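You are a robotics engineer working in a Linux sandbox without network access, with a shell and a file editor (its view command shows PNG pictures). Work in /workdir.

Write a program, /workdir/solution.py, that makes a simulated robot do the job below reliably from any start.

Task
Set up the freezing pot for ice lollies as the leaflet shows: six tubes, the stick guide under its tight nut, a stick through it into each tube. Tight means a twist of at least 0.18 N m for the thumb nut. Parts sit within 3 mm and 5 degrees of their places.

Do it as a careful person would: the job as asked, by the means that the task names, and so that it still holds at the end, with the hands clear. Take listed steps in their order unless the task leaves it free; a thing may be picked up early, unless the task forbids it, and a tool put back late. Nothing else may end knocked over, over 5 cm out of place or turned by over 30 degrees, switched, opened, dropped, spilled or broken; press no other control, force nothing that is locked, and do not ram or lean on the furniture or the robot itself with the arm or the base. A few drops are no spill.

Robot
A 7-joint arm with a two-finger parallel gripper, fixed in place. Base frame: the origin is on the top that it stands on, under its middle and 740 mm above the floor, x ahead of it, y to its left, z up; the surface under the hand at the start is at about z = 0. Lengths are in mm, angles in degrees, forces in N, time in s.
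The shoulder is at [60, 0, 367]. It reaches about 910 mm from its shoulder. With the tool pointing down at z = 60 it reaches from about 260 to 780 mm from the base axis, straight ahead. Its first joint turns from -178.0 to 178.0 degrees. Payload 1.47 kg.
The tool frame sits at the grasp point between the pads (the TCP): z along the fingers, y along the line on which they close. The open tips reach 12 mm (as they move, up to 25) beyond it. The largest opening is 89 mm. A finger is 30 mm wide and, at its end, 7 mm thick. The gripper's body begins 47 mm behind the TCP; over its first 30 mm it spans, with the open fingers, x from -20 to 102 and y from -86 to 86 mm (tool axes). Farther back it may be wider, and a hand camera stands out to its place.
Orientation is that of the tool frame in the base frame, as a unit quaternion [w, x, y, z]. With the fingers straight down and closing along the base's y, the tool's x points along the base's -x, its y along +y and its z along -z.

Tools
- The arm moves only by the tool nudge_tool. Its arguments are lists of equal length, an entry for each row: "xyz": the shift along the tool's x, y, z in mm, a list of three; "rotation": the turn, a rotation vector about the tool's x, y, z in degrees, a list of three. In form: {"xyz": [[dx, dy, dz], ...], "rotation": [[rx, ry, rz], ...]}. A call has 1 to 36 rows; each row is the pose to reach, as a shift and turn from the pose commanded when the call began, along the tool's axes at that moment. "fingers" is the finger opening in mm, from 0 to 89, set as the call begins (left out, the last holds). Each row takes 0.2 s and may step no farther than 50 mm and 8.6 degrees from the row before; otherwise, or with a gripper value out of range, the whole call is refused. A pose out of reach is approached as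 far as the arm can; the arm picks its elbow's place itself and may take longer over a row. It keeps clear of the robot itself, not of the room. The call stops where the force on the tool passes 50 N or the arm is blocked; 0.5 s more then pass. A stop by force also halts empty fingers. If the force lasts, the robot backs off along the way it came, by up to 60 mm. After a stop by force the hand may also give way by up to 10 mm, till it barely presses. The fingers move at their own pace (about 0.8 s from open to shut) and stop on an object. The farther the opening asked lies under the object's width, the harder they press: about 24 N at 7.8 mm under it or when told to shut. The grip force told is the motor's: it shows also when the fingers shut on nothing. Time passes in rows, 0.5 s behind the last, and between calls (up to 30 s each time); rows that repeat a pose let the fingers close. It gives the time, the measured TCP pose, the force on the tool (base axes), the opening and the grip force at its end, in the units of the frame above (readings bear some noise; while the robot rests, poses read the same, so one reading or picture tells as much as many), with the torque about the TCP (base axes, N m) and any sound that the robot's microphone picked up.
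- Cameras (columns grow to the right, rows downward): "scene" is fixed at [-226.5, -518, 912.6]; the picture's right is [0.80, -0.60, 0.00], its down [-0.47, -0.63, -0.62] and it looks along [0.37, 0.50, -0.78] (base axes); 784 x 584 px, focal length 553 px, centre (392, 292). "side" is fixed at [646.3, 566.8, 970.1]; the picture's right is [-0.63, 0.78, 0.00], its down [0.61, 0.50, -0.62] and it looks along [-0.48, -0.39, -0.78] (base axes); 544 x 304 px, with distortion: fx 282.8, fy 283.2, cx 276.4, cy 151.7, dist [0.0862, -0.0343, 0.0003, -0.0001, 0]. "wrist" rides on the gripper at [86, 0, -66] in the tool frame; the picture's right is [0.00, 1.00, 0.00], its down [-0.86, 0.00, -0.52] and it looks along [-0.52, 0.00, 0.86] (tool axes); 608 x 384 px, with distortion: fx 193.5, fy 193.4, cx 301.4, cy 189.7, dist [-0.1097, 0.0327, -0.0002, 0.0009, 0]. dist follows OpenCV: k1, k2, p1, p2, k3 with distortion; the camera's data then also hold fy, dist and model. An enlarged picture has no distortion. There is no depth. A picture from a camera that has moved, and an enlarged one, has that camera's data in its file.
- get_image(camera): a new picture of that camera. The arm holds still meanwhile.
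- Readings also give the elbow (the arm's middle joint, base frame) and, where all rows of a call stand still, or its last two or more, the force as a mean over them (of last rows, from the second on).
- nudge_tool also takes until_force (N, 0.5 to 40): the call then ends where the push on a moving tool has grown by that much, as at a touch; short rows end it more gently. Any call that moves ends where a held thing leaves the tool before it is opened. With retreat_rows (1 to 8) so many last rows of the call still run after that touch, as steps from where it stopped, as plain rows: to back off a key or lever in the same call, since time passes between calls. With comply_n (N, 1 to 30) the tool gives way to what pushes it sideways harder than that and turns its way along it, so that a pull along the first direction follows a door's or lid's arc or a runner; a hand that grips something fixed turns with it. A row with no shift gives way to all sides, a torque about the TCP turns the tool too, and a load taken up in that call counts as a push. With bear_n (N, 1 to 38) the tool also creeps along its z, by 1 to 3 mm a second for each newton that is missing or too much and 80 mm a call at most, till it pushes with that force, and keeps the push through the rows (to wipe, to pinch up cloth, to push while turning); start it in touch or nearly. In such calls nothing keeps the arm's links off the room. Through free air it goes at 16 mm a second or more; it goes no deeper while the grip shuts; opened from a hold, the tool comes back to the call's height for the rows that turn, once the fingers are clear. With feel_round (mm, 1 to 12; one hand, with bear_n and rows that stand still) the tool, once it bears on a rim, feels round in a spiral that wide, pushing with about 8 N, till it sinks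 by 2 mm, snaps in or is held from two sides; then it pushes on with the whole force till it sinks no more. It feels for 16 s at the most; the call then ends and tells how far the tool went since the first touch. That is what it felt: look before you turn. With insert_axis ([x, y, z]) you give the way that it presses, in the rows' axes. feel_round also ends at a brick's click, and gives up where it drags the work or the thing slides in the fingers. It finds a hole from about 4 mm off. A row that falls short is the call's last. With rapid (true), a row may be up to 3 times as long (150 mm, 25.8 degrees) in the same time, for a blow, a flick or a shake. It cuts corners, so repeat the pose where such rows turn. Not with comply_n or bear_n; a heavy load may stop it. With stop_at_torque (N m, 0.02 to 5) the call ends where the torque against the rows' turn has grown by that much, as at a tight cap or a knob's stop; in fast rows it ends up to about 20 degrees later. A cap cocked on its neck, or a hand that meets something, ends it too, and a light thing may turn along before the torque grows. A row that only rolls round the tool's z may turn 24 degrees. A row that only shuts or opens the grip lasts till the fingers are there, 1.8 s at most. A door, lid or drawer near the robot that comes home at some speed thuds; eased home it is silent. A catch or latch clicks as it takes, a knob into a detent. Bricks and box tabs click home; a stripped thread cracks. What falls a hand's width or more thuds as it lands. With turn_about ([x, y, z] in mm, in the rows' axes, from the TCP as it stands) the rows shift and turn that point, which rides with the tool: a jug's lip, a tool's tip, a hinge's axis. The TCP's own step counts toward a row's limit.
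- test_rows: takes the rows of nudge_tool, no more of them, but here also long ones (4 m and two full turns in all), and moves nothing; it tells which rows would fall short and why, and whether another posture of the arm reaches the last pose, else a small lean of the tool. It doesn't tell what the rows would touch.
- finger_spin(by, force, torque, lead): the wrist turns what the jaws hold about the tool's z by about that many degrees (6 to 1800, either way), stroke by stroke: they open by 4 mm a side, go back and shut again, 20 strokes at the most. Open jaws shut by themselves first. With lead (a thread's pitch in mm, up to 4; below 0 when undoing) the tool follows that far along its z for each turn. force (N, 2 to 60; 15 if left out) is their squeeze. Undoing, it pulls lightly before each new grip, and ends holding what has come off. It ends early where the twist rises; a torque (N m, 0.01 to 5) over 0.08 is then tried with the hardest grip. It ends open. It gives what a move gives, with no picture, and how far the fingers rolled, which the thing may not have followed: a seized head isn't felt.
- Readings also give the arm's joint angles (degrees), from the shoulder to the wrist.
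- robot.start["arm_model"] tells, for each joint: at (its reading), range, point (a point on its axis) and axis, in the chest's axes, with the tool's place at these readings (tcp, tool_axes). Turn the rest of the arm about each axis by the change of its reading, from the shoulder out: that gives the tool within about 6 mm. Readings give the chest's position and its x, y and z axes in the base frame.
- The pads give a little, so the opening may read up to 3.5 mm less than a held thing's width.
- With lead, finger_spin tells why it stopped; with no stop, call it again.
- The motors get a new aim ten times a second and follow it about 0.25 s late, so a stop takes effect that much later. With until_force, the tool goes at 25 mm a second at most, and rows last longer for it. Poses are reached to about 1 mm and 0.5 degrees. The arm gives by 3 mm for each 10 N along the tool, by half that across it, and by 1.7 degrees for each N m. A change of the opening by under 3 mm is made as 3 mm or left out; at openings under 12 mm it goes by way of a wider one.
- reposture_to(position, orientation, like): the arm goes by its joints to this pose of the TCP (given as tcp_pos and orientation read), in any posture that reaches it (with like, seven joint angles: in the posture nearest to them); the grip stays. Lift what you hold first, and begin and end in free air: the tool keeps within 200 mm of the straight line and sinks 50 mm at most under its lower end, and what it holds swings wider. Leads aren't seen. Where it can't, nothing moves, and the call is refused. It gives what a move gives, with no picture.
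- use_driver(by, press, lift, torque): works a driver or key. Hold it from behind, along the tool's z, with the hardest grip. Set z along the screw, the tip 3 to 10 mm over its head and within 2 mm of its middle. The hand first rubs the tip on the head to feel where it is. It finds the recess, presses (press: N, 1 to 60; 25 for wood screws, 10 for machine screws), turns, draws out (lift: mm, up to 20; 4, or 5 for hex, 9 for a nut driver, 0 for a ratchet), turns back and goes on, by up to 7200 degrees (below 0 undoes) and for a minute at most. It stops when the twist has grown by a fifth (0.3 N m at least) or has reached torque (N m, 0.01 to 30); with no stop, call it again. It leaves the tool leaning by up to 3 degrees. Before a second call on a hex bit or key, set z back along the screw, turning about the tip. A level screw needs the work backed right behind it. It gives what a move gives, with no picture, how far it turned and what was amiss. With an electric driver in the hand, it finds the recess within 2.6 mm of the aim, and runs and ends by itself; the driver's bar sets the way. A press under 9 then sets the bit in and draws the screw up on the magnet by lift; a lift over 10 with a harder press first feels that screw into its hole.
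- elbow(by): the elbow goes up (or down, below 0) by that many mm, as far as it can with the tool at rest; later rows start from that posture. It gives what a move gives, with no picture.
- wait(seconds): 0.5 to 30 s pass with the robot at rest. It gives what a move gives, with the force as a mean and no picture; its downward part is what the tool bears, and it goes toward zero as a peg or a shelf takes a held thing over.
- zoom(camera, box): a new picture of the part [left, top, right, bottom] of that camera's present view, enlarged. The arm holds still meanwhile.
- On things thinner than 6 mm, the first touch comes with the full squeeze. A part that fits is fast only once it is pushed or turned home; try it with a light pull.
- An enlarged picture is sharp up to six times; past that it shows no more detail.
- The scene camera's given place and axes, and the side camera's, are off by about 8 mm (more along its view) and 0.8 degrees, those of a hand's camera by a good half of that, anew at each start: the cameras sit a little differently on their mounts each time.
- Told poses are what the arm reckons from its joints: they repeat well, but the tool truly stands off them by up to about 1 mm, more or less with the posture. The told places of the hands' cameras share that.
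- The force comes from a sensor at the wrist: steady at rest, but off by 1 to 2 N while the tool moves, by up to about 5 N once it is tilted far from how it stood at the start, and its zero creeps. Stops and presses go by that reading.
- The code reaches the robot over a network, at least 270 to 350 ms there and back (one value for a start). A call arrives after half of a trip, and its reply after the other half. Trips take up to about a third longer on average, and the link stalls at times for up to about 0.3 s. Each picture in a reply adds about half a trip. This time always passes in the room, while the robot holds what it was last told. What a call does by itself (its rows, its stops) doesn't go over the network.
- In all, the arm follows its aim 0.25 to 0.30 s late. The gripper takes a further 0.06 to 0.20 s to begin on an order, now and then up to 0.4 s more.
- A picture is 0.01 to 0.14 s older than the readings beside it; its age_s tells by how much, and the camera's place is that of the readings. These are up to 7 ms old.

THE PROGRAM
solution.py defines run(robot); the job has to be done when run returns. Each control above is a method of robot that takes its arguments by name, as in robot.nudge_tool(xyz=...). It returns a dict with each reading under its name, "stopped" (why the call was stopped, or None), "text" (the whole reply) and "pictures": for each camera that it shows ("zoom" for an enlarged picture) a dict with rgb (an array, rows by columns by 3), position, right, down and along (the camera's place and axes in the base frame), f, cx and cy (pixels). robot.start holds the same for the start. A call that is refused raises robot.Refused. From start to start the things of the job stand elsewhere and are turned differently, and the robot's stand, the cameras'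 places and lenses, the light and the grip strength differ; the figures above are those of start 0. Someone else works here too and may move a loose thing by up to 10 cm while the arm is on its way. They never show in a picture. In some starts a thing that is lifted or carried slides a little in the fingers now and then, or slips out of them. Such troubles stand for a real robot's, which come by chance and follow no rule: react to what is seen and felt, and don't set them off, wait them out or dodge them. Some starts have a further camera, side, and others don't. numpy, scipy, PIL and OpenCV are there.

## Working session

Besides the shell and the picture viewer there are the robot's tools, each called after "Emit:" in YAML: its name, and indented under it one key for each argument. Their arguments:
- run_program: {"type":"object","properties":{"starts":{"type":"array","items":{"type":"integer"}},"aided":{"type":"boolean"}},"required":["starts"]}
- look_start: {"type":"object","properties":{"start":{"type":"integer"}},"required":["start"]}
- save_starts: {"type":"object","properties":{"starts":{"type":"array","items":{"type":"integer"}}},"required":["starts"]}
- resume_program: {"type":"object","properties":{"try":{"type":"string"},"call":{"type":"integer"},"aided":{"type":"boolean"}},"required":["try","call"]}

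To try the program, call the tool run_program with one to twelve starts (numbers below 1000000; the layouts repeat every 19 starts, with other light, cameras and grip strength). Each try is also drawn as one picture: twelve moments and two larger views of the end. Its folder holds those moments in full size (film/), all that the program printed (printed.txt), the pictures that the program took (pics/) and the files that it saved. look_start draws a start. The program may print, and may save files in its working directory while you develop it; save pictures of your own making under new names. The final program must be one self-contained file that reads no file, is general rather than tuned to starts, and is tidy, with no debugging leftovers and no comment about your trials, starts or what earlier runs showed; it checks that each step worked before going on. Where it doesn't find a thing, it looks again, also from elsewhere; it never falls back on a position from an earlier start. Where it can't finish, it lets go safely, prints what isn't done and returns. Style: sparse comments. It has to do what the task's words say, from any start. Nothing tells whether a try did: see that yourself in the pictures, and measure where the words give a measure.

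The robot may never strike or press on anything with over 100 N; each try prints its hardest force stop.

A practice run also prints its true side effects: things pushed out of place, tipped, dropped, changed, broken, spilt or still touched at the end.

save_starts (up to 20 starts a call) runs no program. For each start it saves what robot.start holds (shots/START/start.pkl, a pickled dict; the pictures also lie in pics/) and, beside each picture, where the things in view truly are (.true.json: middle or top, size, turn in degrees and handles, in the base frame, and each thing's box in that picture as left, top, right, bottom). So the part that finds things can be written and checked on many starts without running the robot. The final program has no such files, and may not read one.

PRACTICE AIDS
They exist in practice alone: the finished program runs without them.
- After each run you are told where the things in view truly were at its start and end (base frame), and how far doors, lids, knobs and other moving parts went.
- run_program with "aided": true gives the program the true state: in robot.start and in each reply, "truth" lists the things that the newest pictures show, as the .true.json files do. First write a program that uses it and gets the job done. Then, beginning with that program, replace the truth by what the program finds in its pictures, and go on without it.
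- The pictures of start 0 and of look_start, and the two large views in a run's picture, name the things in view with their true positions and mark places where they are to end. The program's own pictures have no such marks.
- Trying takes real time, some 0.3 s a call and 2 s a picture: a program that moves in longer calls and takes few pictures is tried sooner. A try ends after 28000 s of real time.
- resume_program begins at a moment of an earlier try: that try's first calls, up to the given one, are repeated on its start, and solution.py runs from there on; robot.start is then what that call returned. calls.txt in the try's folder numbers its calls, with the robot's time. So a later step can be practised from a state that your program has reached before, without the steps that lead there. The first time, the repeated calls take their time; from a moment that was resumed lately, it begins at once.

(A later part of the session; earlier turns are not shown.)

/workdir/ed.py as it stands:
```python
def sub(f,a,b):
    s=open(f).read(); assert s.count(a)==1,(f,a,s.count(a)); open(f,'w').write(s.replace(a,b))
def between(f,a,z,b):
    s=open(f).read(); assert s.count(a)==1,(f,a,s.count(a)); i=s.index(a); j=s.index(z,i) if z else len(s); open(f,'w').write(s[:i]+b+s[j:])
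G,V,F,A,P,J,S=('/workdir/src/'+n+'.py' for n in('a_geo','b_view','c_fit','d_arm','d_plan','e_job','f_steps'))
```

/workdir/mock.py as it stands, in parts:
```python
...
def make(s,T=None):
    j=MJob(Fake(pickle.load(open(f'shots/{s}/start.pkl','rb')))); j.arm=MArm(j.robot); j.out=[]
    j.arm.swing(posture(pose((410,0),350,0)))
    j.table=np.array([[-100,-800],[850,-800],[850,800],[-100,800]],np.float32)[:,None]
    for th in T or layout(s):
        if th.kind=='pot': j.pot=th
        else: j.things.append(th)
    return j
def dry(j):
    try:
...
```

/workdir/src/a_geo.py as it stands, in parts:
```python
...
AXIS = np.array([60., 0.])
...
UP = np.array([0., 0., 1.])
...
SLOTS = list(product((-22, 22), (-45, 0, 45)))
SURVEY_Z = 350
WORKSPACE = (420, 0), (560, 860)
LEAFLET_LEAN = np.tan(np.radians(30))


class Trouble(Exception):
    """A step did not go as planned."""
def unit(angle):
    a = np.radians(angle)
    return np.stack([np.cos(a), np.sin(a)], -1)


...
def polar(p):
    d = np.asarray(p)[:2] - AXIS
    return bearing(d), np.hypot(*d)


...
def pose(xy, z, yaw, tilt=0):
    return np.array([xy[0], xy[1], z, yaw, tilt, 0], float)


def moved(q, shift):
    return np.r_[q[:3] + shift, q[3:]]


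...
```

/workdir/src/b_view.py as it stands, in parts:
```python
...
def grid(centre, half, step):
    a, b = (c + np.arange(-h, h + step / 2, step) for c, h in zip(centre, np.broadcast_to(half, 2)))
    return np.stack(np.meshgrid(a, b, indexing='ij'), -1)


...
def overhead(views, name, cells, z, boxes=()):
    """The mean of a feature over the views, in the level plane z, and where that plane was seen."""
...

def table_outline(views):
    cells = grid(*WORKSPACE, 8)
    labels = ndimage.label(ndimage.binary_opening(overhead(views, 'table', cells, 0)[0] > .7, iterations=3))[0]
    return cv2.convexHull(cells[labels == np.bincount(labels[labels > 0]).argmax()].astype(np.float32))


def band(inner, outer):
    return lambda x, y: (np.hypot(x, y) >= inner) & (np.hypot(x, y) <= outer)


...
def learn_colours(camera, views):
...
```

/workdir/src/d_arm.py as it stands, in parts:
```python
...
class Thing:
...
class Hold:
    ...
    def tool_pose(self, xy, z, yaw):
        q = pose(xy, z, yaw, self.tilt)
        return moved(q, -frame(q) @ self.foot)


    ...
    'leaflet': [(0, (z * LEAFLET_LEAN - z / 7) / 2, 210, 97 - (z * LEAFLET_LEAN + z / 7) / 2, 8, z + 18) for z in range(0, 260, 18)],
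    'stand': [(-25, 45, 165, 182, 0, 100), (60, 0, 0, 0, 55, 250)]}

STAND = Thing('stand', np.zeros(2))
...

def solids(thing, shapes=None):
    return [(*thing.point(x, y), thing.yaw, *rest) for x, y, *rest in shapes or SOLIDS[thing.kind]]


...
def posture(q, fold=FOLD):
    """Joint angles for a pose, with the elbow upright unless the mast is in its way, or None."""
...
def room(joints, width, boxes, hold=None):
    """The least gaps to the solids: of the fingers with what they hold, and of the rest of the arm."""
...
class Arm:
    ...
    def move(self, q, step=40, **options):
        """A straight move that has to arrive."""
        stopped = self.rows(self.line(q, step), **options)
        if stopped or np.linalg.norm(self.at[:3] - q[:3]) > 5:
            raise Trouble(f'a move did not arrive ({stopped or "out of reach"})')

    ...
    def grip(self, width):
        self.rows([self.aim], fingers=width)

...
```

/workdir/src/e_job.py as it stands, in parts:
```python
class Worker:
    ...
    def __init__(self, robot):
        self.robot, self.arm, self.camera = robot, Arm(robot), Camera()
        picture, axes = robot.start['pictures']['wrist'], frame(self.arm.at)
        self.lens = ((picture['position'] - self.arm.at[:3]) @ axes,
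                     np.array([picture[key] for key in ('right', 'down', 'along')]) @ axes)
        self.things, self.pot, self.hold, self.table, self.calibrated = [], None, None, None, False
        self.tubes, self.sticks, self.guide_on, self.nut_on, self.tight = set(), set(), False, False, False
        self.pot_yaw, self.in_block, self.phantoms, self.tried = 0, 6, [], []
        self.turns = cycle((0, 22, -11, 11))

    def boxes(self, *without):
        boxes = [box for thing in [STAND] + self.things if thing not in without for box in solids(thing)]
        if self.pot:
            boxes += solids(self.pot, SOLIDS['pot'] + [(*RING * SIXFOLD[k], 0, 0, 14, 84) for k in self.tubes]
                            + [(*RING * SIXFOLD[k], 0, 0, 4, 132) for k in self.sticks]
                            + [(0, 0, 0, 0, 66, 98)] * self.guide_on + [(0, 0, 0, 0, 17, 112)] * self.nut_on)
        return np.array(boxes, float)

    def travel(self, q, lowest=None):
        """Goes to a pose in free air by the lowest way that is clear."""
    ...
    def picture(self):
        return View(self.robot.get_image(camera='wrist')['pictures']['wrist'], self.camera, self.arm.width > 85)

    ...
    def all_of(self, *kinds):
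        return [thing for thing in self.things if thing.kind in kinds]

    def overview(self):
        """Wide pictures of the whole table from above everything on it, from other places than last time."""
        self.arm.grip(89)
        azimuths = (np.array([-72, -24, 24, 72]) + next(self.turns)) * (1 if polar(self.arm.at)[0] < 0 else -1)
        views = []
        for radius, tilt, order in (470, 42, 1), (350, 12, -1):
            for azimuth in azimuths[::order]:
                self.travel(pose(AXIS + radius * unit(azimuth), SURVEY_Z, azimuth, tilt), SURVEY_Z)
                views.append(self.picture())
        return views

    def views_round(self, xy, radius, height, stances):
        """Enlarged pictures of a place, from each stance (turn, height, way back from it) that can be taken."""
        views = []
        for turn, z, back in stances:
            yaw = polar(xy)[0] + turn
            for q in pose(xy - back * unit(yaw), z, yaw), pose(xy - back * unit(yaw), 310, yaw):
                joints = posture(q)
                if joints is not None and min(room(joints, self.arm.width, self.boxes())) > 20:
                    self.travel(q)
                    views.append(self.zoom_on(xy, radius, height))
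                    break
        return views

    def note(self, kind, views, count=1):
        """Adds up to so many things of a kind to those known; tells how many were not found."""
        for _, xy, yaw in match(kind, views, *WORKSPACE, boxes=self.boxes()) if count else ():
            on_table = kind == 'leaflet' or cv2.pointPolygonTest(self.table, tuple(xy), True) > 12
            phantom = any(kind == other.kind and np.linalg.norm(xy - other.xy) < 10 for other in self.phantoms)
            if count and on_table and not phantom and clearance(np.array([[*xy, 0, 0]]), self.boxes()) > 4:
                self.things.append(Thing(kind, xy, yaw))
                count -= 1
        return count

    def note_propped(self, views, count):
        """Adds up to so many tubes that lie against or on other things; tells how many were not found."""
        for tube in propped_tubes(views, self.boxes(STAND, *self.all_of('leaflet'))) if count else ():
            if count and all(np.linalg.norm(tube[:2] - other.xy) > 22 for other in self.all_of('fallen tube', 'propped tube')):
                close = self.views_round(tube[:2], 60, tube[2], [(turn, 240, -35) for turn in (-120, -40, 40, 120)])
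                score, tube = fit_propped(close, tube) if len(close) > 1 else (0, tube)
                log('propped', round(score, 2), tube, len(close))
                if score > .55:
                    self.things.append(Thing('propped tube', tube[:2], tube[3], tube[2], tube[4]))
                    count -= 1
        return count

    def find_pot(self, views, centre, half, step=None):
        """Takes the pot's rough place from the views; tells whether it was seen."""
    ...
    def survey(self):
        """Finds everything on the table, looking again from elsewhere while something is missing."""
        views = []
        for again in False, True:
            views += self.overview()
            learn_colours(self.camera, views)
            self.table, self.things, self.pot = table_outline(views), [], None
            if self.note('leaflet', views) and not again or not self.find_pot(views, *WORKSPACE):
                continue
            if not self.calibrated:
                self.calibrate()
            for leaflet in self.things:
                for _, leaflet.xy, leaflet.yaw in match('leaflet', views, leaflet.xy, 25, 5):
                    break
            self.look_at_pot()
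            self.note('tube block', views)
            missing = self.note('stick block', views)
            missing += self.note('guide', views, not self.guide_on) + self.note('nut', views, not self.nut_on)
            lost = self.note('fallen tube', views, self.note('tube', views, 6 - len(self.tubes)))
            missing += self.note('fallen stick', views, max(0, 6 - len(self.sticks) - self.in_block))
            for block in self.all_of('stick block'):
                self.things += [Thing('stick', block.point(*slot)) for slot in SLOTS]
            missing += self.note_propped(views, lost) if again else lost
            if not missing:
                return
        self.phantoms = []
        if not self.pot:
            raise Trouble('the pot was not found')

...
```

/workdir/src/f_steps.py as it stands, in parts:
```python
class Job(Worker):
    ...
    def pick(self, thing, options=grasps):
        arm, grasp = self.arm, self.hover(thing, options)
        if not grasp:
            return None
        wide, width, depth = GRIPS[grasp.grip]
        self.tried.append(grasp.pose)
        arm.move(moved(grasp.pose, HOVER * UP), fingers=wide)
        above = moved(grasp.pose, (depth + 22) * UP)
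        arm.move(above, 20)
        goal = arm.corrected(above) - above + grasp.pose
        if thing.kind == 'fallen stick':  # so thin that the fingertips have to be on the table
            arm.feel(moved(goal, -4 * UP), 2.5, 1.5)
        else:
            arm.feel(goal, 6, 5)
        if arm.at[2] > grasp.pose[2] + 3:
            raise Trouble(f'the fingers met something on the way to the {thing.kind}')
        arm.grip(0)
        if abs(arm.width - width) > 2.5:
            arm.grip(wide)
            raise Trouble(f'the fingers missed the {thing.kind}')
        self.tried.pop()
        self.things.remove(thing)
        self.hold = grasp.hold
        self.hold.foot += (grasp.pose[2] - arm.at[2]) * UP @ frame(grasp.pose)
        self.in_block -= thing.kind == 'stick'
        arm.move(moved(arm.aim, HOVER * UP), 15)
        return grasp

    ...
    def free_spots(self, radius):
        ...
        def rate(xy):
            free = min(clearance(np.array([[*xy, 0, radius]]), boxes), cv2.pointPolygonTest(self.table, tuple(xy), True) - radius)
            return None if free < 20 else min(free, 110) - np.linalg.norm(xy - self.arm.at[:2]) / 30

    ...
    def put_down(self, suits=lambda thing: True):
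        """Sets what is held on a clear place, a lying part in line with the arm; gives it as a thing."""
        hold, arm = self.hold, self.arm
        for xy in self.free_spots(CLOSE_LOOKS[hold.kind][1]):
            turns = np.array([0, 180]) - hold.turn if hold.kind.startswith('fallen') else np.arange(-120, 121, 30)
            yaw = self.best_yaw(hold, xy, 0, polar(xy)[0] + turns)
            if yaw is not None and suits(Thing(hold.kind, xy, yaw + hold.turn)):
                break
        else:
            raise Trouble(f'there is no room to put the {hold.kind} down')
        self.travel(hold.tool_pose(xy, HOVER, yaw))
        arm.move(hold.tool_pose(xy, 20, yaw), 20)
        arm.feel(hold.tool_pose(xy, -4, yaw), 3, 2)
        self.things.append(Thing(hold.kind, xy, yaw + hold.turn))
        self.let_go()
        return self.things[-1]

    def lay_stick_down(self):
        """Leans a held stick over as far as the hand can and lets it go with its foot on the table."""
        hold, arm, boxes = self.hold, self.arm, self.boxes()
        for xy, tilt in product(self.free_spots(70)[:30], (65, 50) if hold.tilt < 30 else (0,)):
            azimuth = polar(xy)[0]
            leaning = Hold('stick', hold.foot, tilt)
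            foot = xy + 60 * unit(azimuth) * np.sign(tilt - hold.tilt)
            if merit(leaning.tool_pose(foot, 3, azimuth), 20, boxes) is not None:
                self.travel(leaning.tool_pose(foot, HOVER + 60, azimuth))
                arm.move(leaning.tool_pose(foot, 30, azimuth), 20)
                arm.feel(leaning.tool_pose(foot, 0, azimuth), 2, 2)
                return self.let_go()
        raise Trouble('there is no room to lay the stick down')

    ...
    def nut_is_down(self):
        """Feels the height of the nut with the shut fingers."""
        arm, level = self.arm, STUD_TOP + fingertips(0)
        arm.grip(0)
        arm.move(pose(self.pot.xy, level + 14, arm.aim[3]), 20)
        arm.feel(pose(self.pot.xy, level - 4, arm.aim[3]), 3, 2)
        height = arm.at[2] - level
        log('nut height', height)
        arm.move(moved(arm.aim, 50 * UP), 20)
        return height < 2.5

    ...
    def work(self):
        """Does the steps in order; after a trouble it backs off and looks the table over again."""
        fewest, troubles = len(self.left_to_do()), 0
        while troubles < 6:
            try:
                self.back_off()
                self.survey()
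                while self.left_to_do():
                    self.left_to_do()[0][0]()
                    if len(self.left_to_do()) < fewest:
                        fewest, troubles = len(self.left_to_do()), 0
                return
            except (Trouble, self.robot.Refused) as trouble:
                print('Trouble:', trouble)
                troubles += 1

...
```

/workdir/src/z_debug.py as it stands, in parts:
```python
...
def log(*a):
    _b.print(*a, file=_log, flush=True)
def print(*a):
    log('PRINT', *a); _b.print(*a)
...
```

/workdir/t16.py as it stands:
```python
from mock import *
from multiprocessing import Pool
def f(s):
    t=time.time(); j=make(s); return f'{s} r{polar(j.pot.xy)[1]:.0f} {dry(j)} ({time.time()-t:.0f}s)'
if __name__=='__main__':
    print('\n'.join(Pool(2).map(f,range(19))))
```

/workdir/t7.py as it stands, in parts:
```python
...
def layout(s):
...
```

```bash
cd /workdir && python - <<'E'
from ed import *
sub(G,"""SURVEY_Z = 350
WORKSPACE = (420, 0), (560, 860)
""","""SURVEY_Z = 350
# Radius, tilt and azimuth of the wide views; the first two show how far the table reaches.
OVERVIEW = (350, 12, 24), (350, 12, -24), (350, 12, -72), (470, 42, -72), (470, 42, -24), (470, 42, 24), (470, 42, 72), (350, 12, 72)
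WORKSPACE = (420, 0), (560, 860)
TABLE_DEPTH = 900
""")
between(V,"def table_outline(views):","def band(",'''def table_outline(views, least):
    cells = grid((420, 0), (900, 1000), 8)
    labels = ndimage.label(ndimage.binary_opening(overhead(views, 'table', cells, 0)[0] > least, iterations=3))[0]
    return cv2.convexHull(cells[labels == np.bincount(labels[labels > 0]).argmax()].astype(np.float32))[:, 0]


''')
sub(A,"""    'stand': [""","""    'wall': [(0, 135, 2000, 100, 0, 2000)],
    'stand': [""")
sub(A,'''def solids(thing, shapes=None):''','''def wall_behind(leaflet, table):
    """The wall along the table's edge to which the leaflet turns its back."""
    yaws = leaflet.yaw + np.arange(-30, 31)
    yaw = yaws[np.argmin(np.ptp(table @ unit(yaws).T, axis=0) * np.ptp(table @ unit(yaws + 90).T, axis=0))]
    depths = table @ unit(yaw + 90)
    return Thing('wall', min(depths.max(), depths.min() + TABLE_DEPTH) * unit(yaw + 90), yaw)


def solids(thing, shapes=None):''')
sub(J,"""        self.things, self.pot, self.hold, self.table, self.calibrated = [], None, None, None, False
""","""        self.table, self.fixtures = np.zeros((1, 2), np.float32), [STAND]
        self.things, self.pot, self.hold, self.calibrated = [], None, None, False
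""")
sub(J,"for thing in [STAND] + self.things if","for thing in self.fixtures + self.things if")
between(J,"    def overview(self):","    def views_round(",'''    def inside_table(self, xy):
        return cv2.pointPolygonTest(self.table, tuple(xy), True)

    def overview(self):
        """Wide pictures of the whole table from above everything on it, from other places than last time."""
        def clear_of_walls(q):
            return abs(q[3]) < 25 or self.inside_table(q[:2]) > 70 and min(room(posture(q), 89, self.boxes())) > 30

        self.arm.grip(89)
        side, turn, views = np.copysign(1, polar(self.arm.at)[0]), next(self.turns), []
        for radius, tilt, azimuth in OVERVIEW:
            stances = (pose(AXIS + radius * unit(a), SURVEY_Z, a, tilt) for a in np.linspace(side * azimuth + turn, 0, 13))
            self.travel(next(filter(clear_of_walls, stances)), SURVEY_Z)
            views.append(self.picture())
            learn_colours(self.camera, views)
            self.table = table_outline(views, .6)
        return views

''')
sub(J,"cv2.pointPolygonTest(self.table, tuple(xy), True) > 12","self.inside_table(xy) > 12")
sub(S,"cv2.pointPolygonTest(self.table, tuple(xy), True) - radius","self.inside_table(xy) - radius")
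sub(J,"self.boxes(STAND, *self.all_of('leaflet'))","self.boxes(*self.fixtures, *self.all_of('leaflet'))")
sub(J,"""            self.table, self.things, self.pot = table_outline(views), [], None
            if self.note('leaflet', views) and not again or not self.find_pot(views, *WORKSPACE):
                continue
""","""            self.table, self.things, self.pot = table_outline(views, .7), [], None
            if not self.note('leaflet', views):
                self.fixtures = [STAND, wall_behind(self.things[0], self.table)]
                log('wall', self.fixtures[1])
            if not (self.things or again) or not self.find_pot(views, *WORKSPACE):
                continue
""")
sub(S,"""            except (Trouble, self.robot.Refused) as trouble:
                print('Trouble:', trouble)
                troubles += 1""","""            except Exception as trouble:
                print('Trouble:', trouble)
                log(__import__('traceback').format_exc() * (not isinstance(trouble, Trouble)))
                troubles += 1""")
sub(S,"""        above = moved(grasp.pose, (depth + 22) * UP)
        arm.move(above, 20)""","""        above = moved(grasp.pose, (depth + 22) * UP)
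        arm.move(above, 10)""")
sub(S,"arm.move(hold.tool_pose(xy, 20, yaw), 20)","arm.move(hold.tool_pose(xy, 20, yaw), 10)")
sub(S,"arm.move(leaning.tool_pose(foot, 30, azimuth), 20)","arm.move(leaning.tool_pose(foot, 30, azimuth), 10)")
sub(S,"""            arm.move(above, 20)
            goal = hold""","""            arm.move(above, 10)
            goal = hold""")
sub(S,"arm.move(pose(self.pot.xy, level + 14, arm.aim[3]), 20)","arm.move(pose(self.pot.xy, level + 14, arm.aim[3]), 10)")
E
cat t7.py | head -30; cat src/c_fit.py; cat src/z_debug.py
```

```text
from lib import *
def layout(s):
    T={}
    for c in ['scene','wrist','side']:
        for k in (s,s+19):
            try: t=json.load(open(f'shots/{k}/pics/000_{c}.true.json'))
            except: continue
            for th in t['things']:
                if not any(n==th['name'] and np.hypot(*(np.array(p[:2])-th['centre'][:2]))<8 for n,p in T): T[(th['name'],tuple(th['centre']))]=th
    K={v:k for k,v in NAMES.items()}; K['lolly tube']='tube'; K['bamboo stick']='stick'
    out=[]
    for th in T.values():
        k=K[th['name']]; yaw=th['yaw']
        if th['tilt']>45: k='fallen tube'; yaw+=90
        out.append(Thing(k,np.array(th['centre'][:2]),yaw))
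    return out
if __name__=='__main__':
  for s in range(19):
    things=layout(s); o=[]
    for t in things:
        if t.kind in('pot','leaflet','tube block','stick block'): continue
        boxes=np.array(solids(Thing('stand',np.zeros(2)))+[b for u in things if u is not t for b in solids(u)],float)
        for group in grasps(t):
            r=ranked(group,lambda g: merit(g.pose,GRIPS[g.grip][0],boxes))
            if r: break
        if not r: o.append(f'{t.kind} NONE {t.xy}'); continue
        g=r[0]; f,b=room(posture(g.pose),GRIPS[g.grip][0],boxes)
        if g.pose[4] or f<8 or b<15 or g.grip=='eye': o.append(f'{g.grip} r{polar(t.xy)[1]:.0f} t{g.pose[4]:.0f} y{wrap(g.pose[3]-polar(t.xy)[0]):.0f} f{f:.0f} b{b:.0f} {posture(g.pose).round().astype(int).tolist()}'.replace(', ',','))
    print(s,len(things),' | '.join(o))


# An outline is a list of (points, normals, channel): the channel rises along the normals.
REDNESS, YELLOWNESS, BRIGHTNESS, ANY_CHANGE = range(4)


def circle(centre, radius, count=24):
    normals = at_height(unit((np.arange(count) + .5) * 360 / count), 0)
    return centre + radius * normals, normals


def opening(centre, radius):
    return (*circle(np.asarray(centre, float), radius, 36), BRIGHTNESS)


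def silhouette(points, normals, height, eye, channel):
    """Edge of an upright prism against its background: the foot on the near side, else the top."""
    near = ((eye - points) * normals).sum(1) > 0
    return points + np.outer(~near, height * UP), -normals, channel


def tube_outline(eye):
    return [opening(76 * UP, 12)]


def hole_outline(eye):
    return [opening(POT_TOP * UP, HOLE_RADIUS)]


def nut_outline(eye):
    points, normals = circle(0, 16.1, 60)
    near = ((eye - points) * normals).sum(1) > np.linalg.norm(eye) / 4
    return [(points + 14 * UP, normals, ANY_CHANGE), (points[near], normals[near], ANY_CHANGE)]


def guide_outline(eye):
    points, normals = [], []
    for along in at_height(SIXFOLD, 0):
        rim, outward = circle(RING * along, 9.5)
        keep = outward @ along > -.5
        points.append(rim[keep])
        normals.append(outward[keep])
        for side in np.cross(along, UP), np.cross(UP, along):
            points.append(np.outer(np.arange(28, 44, 4), along) + 6.5 * side)
            normals.append(np.tile(side, (4, 1)))
    return [silhouette(np.vstack(points), np.vstack(normals), 12, eye, REDNESS)]


def block_outline(eye):
    points, normals = [], []
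    for normal, depth, length in zip(at_height(unit(np.arange(4) * 90), 0), (40, 65) * 2, (65, 40) * 2):
        spread = np.arange(6 - length, length - 5, 4)
        points.append(depth * normal + np.outer(spread, np.cross(UP, normal)))
        normals.append(np.tile(normal, (len(spread), 1)))
    return [silhouette(np.vstack(points), np.vstack(normals), 38, eye, REDNESS)]


def pot_outline(eye, empty=range(6), filled=()):
    points, normals = circle(POT_TOP * UP, POT_RADIUS, 120)
    side_seen = ((eye - points) * normals).sum(1) > 0
    return ([(points, np.where(side_seen[:, None], -normals, normals), YELLOWNESS)]
            + [opening([*RING * SIXFOLD[k], POT_TOP], HOLE_RADIUS) for k in empty]
            + [opening([*RING * SIXFOLD[k], SEAT['tube'] + HEIGHT['tube']], 12) for k in filled])


# For each kind: its outline, radius and height.
CLOSE_LOOKS = {'tube': (tube_outline, 14, 76), 'nut': (nut_outline, 17, 14), 'guide': (guide_outline, 66, 12),
               'stick block': (block_outline, 77, 38), 'fallen tube': (None, 42, 26), 'fallen stick': (None, 62, 6)}


def share(view, name, points):
    """The mean of a feature at these points, with those out of view left out."""
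    values = view.sample(view.feature(name), points[None])
    return float(np.nansum(values) / max(np.isfinite(values).sum(), 1))


def standing(xy, yaw, z=0):
    return np.r_[xy, z], Rotation.from_euler('z', yaw, degrees=True).as_matrix()


def find_edges(view, outline, origin, axes, reach):
    """Looks across a placed outline for its edges; gives them in the picture with a weight each."""
    eye = view.place()[0]
    across = np.arange(-reach, reach + .05, .1)
    own, found, normals, weights = [], [], [], []
    for points, outward, channel in outline((eye - origin) @ axes):
        own.append(points)
        points, outward = origin + points @ axes.T, outward @ axes.T
        profiles = view.sample(view.rgb if channel == BRIGHTNESS else view.colour,
                               points[:, None] + across[:, None] * outward[:, None])
        pixel = np.linalg.norm(points - eye, axis=1) / view.focal[0]
        slopes = ndimage.gaussian_filter1d(np.nan_to_num(profiles), max(1, 8 * pixel.mean()), 1, 1, mode='nearest')
        slopes = np.linalg.norm(slopes, axis=-1) if channel == ANY_CHANGE else slopes[..., int(channel == YELLOWNESS)]
        best = slopes.argmax(1)
        strength = slopes.max(1) * 10 * pixel / (1.5 if channel == BRIGHTNESS else .008)
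        edge = points + across[best, None] * outward
        seen = view.project(edge)
        tangent = view.project(edge + np.cross(outward, axes[:, 2])) - seen
        normal = tangent[:, ::-1] * [1, -1] / np.linalg.norm(tangent, axis=1, keepdims=True).clip(1e-6)
        sharp = (strength > 1) & (best > 0) & (best < len(across) - 1)
        found.append(seen)
        normals.append(normal * pixel[:, None])
        weights.append(np.where(np.isfinite(profiles).all((1, 2)), sharp, np.nan))
    return [np.concatenate(part) for part in (own, found, normals, weights)]


def fit(views, outline, placing, start, stiffness, reaches=(4, 2, 1)):
    """Fits an outline's parameters to edges; also gives the share of the outline that was met."""
    x = start = np.array(start, float)
    for reach in reaches:
        edges = [find_edges(view, outline, *placing(x), reach) for view in views]

        def misfit(x):
            origin, axes = placing(x)
            return np.concatenate([((view.project(origin + own @ axes.T) - seen) * normals).sum(1)[weights > 0]
                                   for view, (own, seen, normals, weights) in zip(views, edges)])

        x = x + least_squares(lambda d: np.r_[misfit(x + d), (x + d - start) * stiffness], np.zeros(len(x)),
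                              loss='cauchy', f_scale=reach / 4, max_nfev=30).x
    weights = np.concatenate([e[3] for e in edges])
    return x, (abs(misfit(x)) < .6).sum() / max(np.isfinite(weights).sum(), .6 * len(weights))


def fit_standing(view, outline, xy, yaw, z=0, reaches=(4, 2, 1)):
    x, met = fit([view], outline, lambda x: standing(x[:2], x[2], z), [*xy, yaw], [0, 0, .02], reaches)
    return x[:2], x[2], met


def fit_lying(view, kind, xy, yaw):
    """Measures a lying part by the strip of its own colour; also gives the share of its length seen."""
    name, z, length = ('grey', 24, 72) if kind == 'fallen tube' else ('bamboo', 4, 118)
    cells = grid(xy, length, .8)
    coloured = cells[overhead([view], name, cells, z)[0] > .5]
    for _ in range(3):
        along, across = local(coloured, xy, yaw)
        strip = (abs(along) < length / 2 + 14) & (abs(across) < z / 3 + 5)
        if strip.sum() < 100:
            return xy, yaw, 0
        slope, aside = np.polyfit(along[strip], across[strip], 1)
        ends = np.percentile(along[strip], [1, 99])
        xy = xy + ends.mean() * unit(yaw) + (aside + slope * ends.mean()) * unit(yaw + 90)
        yaw += np.degrees(np.arctan(slope))
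    return xy, yaw, 1 - abs(np.ptp(ends) / length - 1)


def rising(heading, slope):
    return at_height(unit(heading) * np.cos(np.radians(slope))[..., None], np.sin(np.radians(slope)))


def outline_score(views, tubes):
    """How well the outlines of tubes, given as rows of x, y, z, heading and slope, follow edges in the views."""
    along = np.r_[[38] * 5, 23, 8, -8, -23]
    along, around = np.r_[along, -along], unit(np.r_[0:181:45, [180] * 4, 180:361:45, [0] * 4])
    middles, axes = tubes[:, None, :3], rising(tubes[:, None, 3], tubes[:, None, 4])
    marks = []
    for view in views:
        sight = middles - view.place()[0]
        side = normalised(np.cross(axes, sight))
        bulge = np.cross(axes, side) * np.sign((axes * sight).sum(-1, keepdims=True))
        points = middles + along[:, None] * axes + 13 * (around[:, :1] * side + around[:, 1:] * bulge)
        pixels = view.project(points)
        x, y = np.moveaxis(normalised(np.roll(pixels, 1, 1) - np.roll(pixels, -1, 1)), -1, 0)
        agreement = (view.sample(view.edges, points) * np.dstack([x * x - y * y, 2 * x * y])).sum(-1)
        marks.append(np.c_[agreement, 1 - view.sample(view.coloured, middles + np.c_[-24:25:16] * axes)])
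    marks = np.nansum(marks, 0) / (np.isfinite(marks).sum(0) + .5)
    sides, ends, steel = (np.s_[4:10], [13, 14, 15, 16, 17, 0]), (np.s_[1:4], np.s_[10:13]), [np.s_[18:]]
    return np.prod([marks[:, part].mean(1).clip(.05) ** weight
                    for parts, weight in ((sides, .35), (ends, .1), (steel, .2)) for part in parts], 0)


def resting_poses(boxes):
    """The ways in which a tube may lie beside, against or on top of these solids, in batches."""
    cells = grid(*WORKSPACE, 4)
    tops = ((beside(cells, boxes) == 0) * boxes[:, 6]).max(-1)
    props = ndimage.maximum_filter(tops, 5)
    feet = np.argwhere((ndimage.maximum_filter(tops, 31) > 0) & (tops < 70))
    for heading, slope in product(range(0, 360, 10), range(0, 61, 12)):
        axis, cosine = rising(heading, slope), np.cos(np.radians(slope))
        z = tops[tuple(feet.T)] + 13 * cosine
        gaps = []
        for along in 20, 38, 56, 74:
            under = tuple((feet + along * axis[:2] / 4).round().astype(int).clip(0, np.array(tops.shape) - 1).T)
            gaps.append(z + along * axis[2] - [tops[under], props[under]])
        clear, propped = np.min(gaps, 0)
        rests = (clear > 7) & (propped < 13 / cosine + 3) & ((z < 14) | (slope < 20))
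        middles = at_height(cells[tuple(feet[rests].T)], z[rests]) + 38 * axis
        if rests.any():
            yield np.c_[middles, np.tile([heading, slope], (len(middles), 1))]


def fit_propped(views, tube):
    """Improves the pose of a tube by its outline; gives the score and the pose."""
    changes = np.array(list(product((-1, 0, 1), repeat=5))) * [1, 1, 1, 2, 2]
    for step in 3, 2, 1, 1, .5:
        nearby = tube + step * changes[tube[2] + step * changes[:, 2] > 12]
        scores = outline_score(views, nearby)
        tube = nearby[scores.argmax()]
    return scores.max(), tube


def propped_tubes(views, boxes):
    """The likeliest poses of tubes near or on the solids, judged by edges, since steel mirrors what is round it."""
    tubes = list(resting_poses(boxes))
    scores, tubes = np.concatenate([outline_score(views, batch) for batch in tubes]), np.vstack(tubes)
    found = []
    for _ in range(12):
        found.append(fit_propped(views, tubes[scores.argmax()]))
        scores[np.linalg.norm(tubes[:, :2] - tubes[scores.argmax(), :2], axis=1) < 25] = 0
    return [tube for score, tube in sorted(found, key=lambda hit: -hit[0]) if score > .4][:8]


def fit_mount(camera, views, sightings):
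    """Finds the camera's mounting error and the pot's place from views of it; tells whether they agree."""
    def holes(xy, yaw):
        return at_height(xy + RING * unit(yaw + np.arange(6) * 60), POT_TOP)

    def placing(x):
        camera.mount = x[3:]
        return standing(x[:2], x[2])

    def misfit(x):
        placing(x)
        return np.concatenate([(view.project(holes(x[:2], x[2])) - pixels).ravel() * 250 / view.focal[0]
                               for view, pixels in zip(views, seen)] + [x * stiffness])

    xy, yaw = sightings[0]
    seen = [view.project(holes(at, yaw + wrap(turn - yaw, 60))) for view, (at, turn) in zip(views, sightings)]
    stiffness = np.array([0, 0, 0, .1, .1, .1, 1, 1, 1])
    x = least_squares(misfit, np.r_[xy, yaw, camera.mount]).x
    x = fit(views, pot_outline, placing, x, stiffness / 2, (4, 4))[0]
    placing(x)
    places, _, met = zip(*(fit_standing(view, pot_outline, x[:2], x[2]) for view in views))
    log('mount', camera.mount, np.round(met, 2), np.ptp(places, axis=0))
    return x[:2], x[2], bool(min(met) > .7 and np.ptp(places, axis=0).max() < 2.5)


import pickle as _pickle, builtins as _b, traceback as _tb
_log = open('log.txt', 'a')
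def log(*a):
    _b.print(*a, file=_log, flush=True)
def print(*a):
    log('PRINT', *a); _b.print(*a)
np.set_printoptions(suppress=True, precision=2, linewidth=200)
class Spy:
    def __init__(s, robot):
        s.robot, s.start, s.Refused, s.pics, s.n, s.truth, s.last = robot, robot.start, robot.Refused, [], 0, {}, robot.start
        s.seen(robot.start)
    def seen(s, r):
        for t in r.get('truth', []): s.truth.setdefault((t['name'], tuple(t['centre'])), t)
    def __getattr__(s, name):
        def call(**kw):
            s.n += 1
            who = '<'.join(f.name for f in _tb.extract_stack()[-2:-7:-1] if f.name not in ('rows', 'run', '_run', '<module>'))
            r = getattr(s.robot, name)(**kw)
            if name in ('get_image', 'zoom'):
                s.seen(r)
                s.pics.append(dict(tag=who, call=s.n, pic=list(r['pictures'].values())[0], truth=r.get('truth'), tcp=s.last['tcp_pos'], ori=s.last['orientation'], w=s.last['opening']))
                near = [(t['name'][-5:], [int(c) for c in t['centre']], int(t['yaw']), int(t['tilt'])) for t in r.get('truth', []) if np.hypot(*(np.array(t['centre'][:2]) - s.last['tcp_pos'][:2])) < (90 if 'look_at<' in who + '<' else 30) or (t['name'] == 'freezing pot' and 'pot' in who)]
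                log(f'#{s.n} pic{len(s.pics) - 1} {who} {near if name == "zoom" else ""}'.replace(', ', ','))
            elif 'tcp_pos' in r:
                s.last = r
                q = Arm.pose_of(r['tcp_pos'], Rotation.from_quat(np.roll(r['orientation'], -1)).as_matrix())
                extra = [(k, str(r[k])[:90]) for k in r if k not in ('time_s', 'tcp_pos', 'orientation', 'contact_force', 'wrist_torque', 'opening', 'gripper_force', 'joint angles', 'elbow', 'chest position', 'chest axes', 'text', 'stopped', 'pictures', 'truth', 'mean force') and not k.startswith(('joints allow', 'stopped'))]
                log(f"#{s.n} {r['time_s']:.0f}s {who} {q.round(1).tolist()} F{r['contact_force']} T{r['wrist_torque'][2]} w{r['opening']} {np.round(r['joint angles']).astype(int).tolist()} {(r['stopped'] or '')[:60]} {extra or ''}".replace(', ', ','))
            return r
        return call
_run = run
def run(robot):
    spy = Spy(robot)
    try:
        _run(spy)
    except Exception:
        log(_tb.format_exc()); print('CRASH', _tb.format_exc()[-200:])
    finally:
        _pickle.dump(dict(log=spy.pics, truth=list(spy.truth.values())), open('data.pkl', 'wb'))
```

```bash
cd /workdir && python - <<'E'
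from ed import *
sub('mock.py',"    return j\n","""    n={1:-135,6:180,2:45,3:-45,5:-45,9:-45,14:-45,16:-45,18:-45,10:-45}.get(s,0); d={1:235,6:225}.get(s,700)
    j.fixtures=[STAND,Thing('wall',AXIS+d*unit(n),n-90)]
    return j
""")
E
python -c "
from t7 import *
for s in 10,11,17: print([t for t in layout(s) if t.kind=='leaflet'])"
sed -i 's/10:-45}/10:45}/' mock.py; OMP_NUM_THREADS=1 python t16.py
```

```text
[Thing(kind='leaflet', xy=array([778., -96.]), yaw=-139.0, z=0.0, slope=0.0)]
[Thing(kind='leaflet', xy=array([ 486., -314.]), yaw=-129.0, z=0.0, slope=0.0)]
[Thing(kind='leaflet', xy=array([624., 219.]), yaw=-82.0, z=0.0, slope=0.0)]
0 r334 t t10 t t t F F50 t g n-20 n T160 s s s s s s (6s)
1 r513 t t t t10 t t g n T160 s s s s s s (5s)
2 r542 t t t t t F-20 F50 t g n-20 n T160 s s10 s10 s10 s20 s20 (6s)
3 r353 t t t t t t20 e g n T160 s s s s s s (5s)
4 r316 t t t t t t10 e g n T160 s s s s s s (5s)
5 r260 t t t t t t10 e g n T160 s s s s s s10 (6s)
6 r454 t t t t t10 t20 e g n T160 s s s s s s (5s)
7 r334 t t10 t t t t30 g n T160 s s s s s s (5s)
8 r342 t t t t t t g n-10 n T160 s s s s s s (5s)
9 r386 t t t t t t g n10 n T160 s s s s s s (5s)
10 r462 t t t10 t t !! no tube was found that the hand can get at (2s)
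11 r314 t t t t t t g n T160 s s s s s s (5s)
12 r364 t t t10 t t t g n T160 s s s s s s (4s)
13 r321 t t t t t t g n T160 s s s10 s s s (5s)
14 r215 t t t t10 t10 t20 g n T160 s s s s10 s10 s20 (7s)
15 r279 t t t t t t e-10 g n T160 s s s s s s (5s)
16 r428 t t t t t10 t g n T160 s s s-10 s s s10 (5s)
17 r290 t t t t t t g n-20 n T160 s s s s s s (5s)
18 r344 t t t t t t g n T160 s s s s s s (4s)
```

```bash
cd /workdir && sed -i 's/10:45}/10:-45,11:-45}/' mock.py; OMP_NUM_THREADS=1 python t16.py | sed -n '11,12p'; ./build.sh; wc -l solution.py; cat build.sh sm.sh
```

```text
10 r462 t t t10 t t t10 e g n T160 s s s s s s (5s)
11 r314 t t t t t t g n T160 s s s s s s (5s)
1571 solution.py
1571 solution.py
#!/bin/bash
cd /workdir; if [ "$1" = final ]; then cat src/[a-y]_*.py | grep -v '^ *log(' > solution.py; else cat src/*.py > solution.py; fi; python -m pyflakes solution.py 2>/dev/null; python -m py_compile solution.py; wc -l solution.py
#!/bin/bash
# summary of the latest run of each start
for s in "$@"; do d=$(ls -d /workdir/runs/*_start$s | tail -1); echo "== $s ($((s%19))) $(grep '^#.*s ' $d/log.txt | tail -1 | cut -d' ' -f1,2)"
grep -E '^(insert|searched|PRINT|tight|nut height|REFUSED|mount|ends)' $d/log.txt | sed -E 's/^insert (.)[a-z]* [^[]*\[[^]]*\] ([-0-9.]+) True/\1\2/; s/^searched /→/; s/np.float64//g; s/([0-9]\.[0-9][0-9])[0-9]*/\1/g; s/^tight \[(0, )*/tight [/; s/^mount \[[^]]*\]/cal/; s/PRINT Trouble:/!!/; s/  */ /g' | cut -c1-110 | tr '\n' ';'; echo; done
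```

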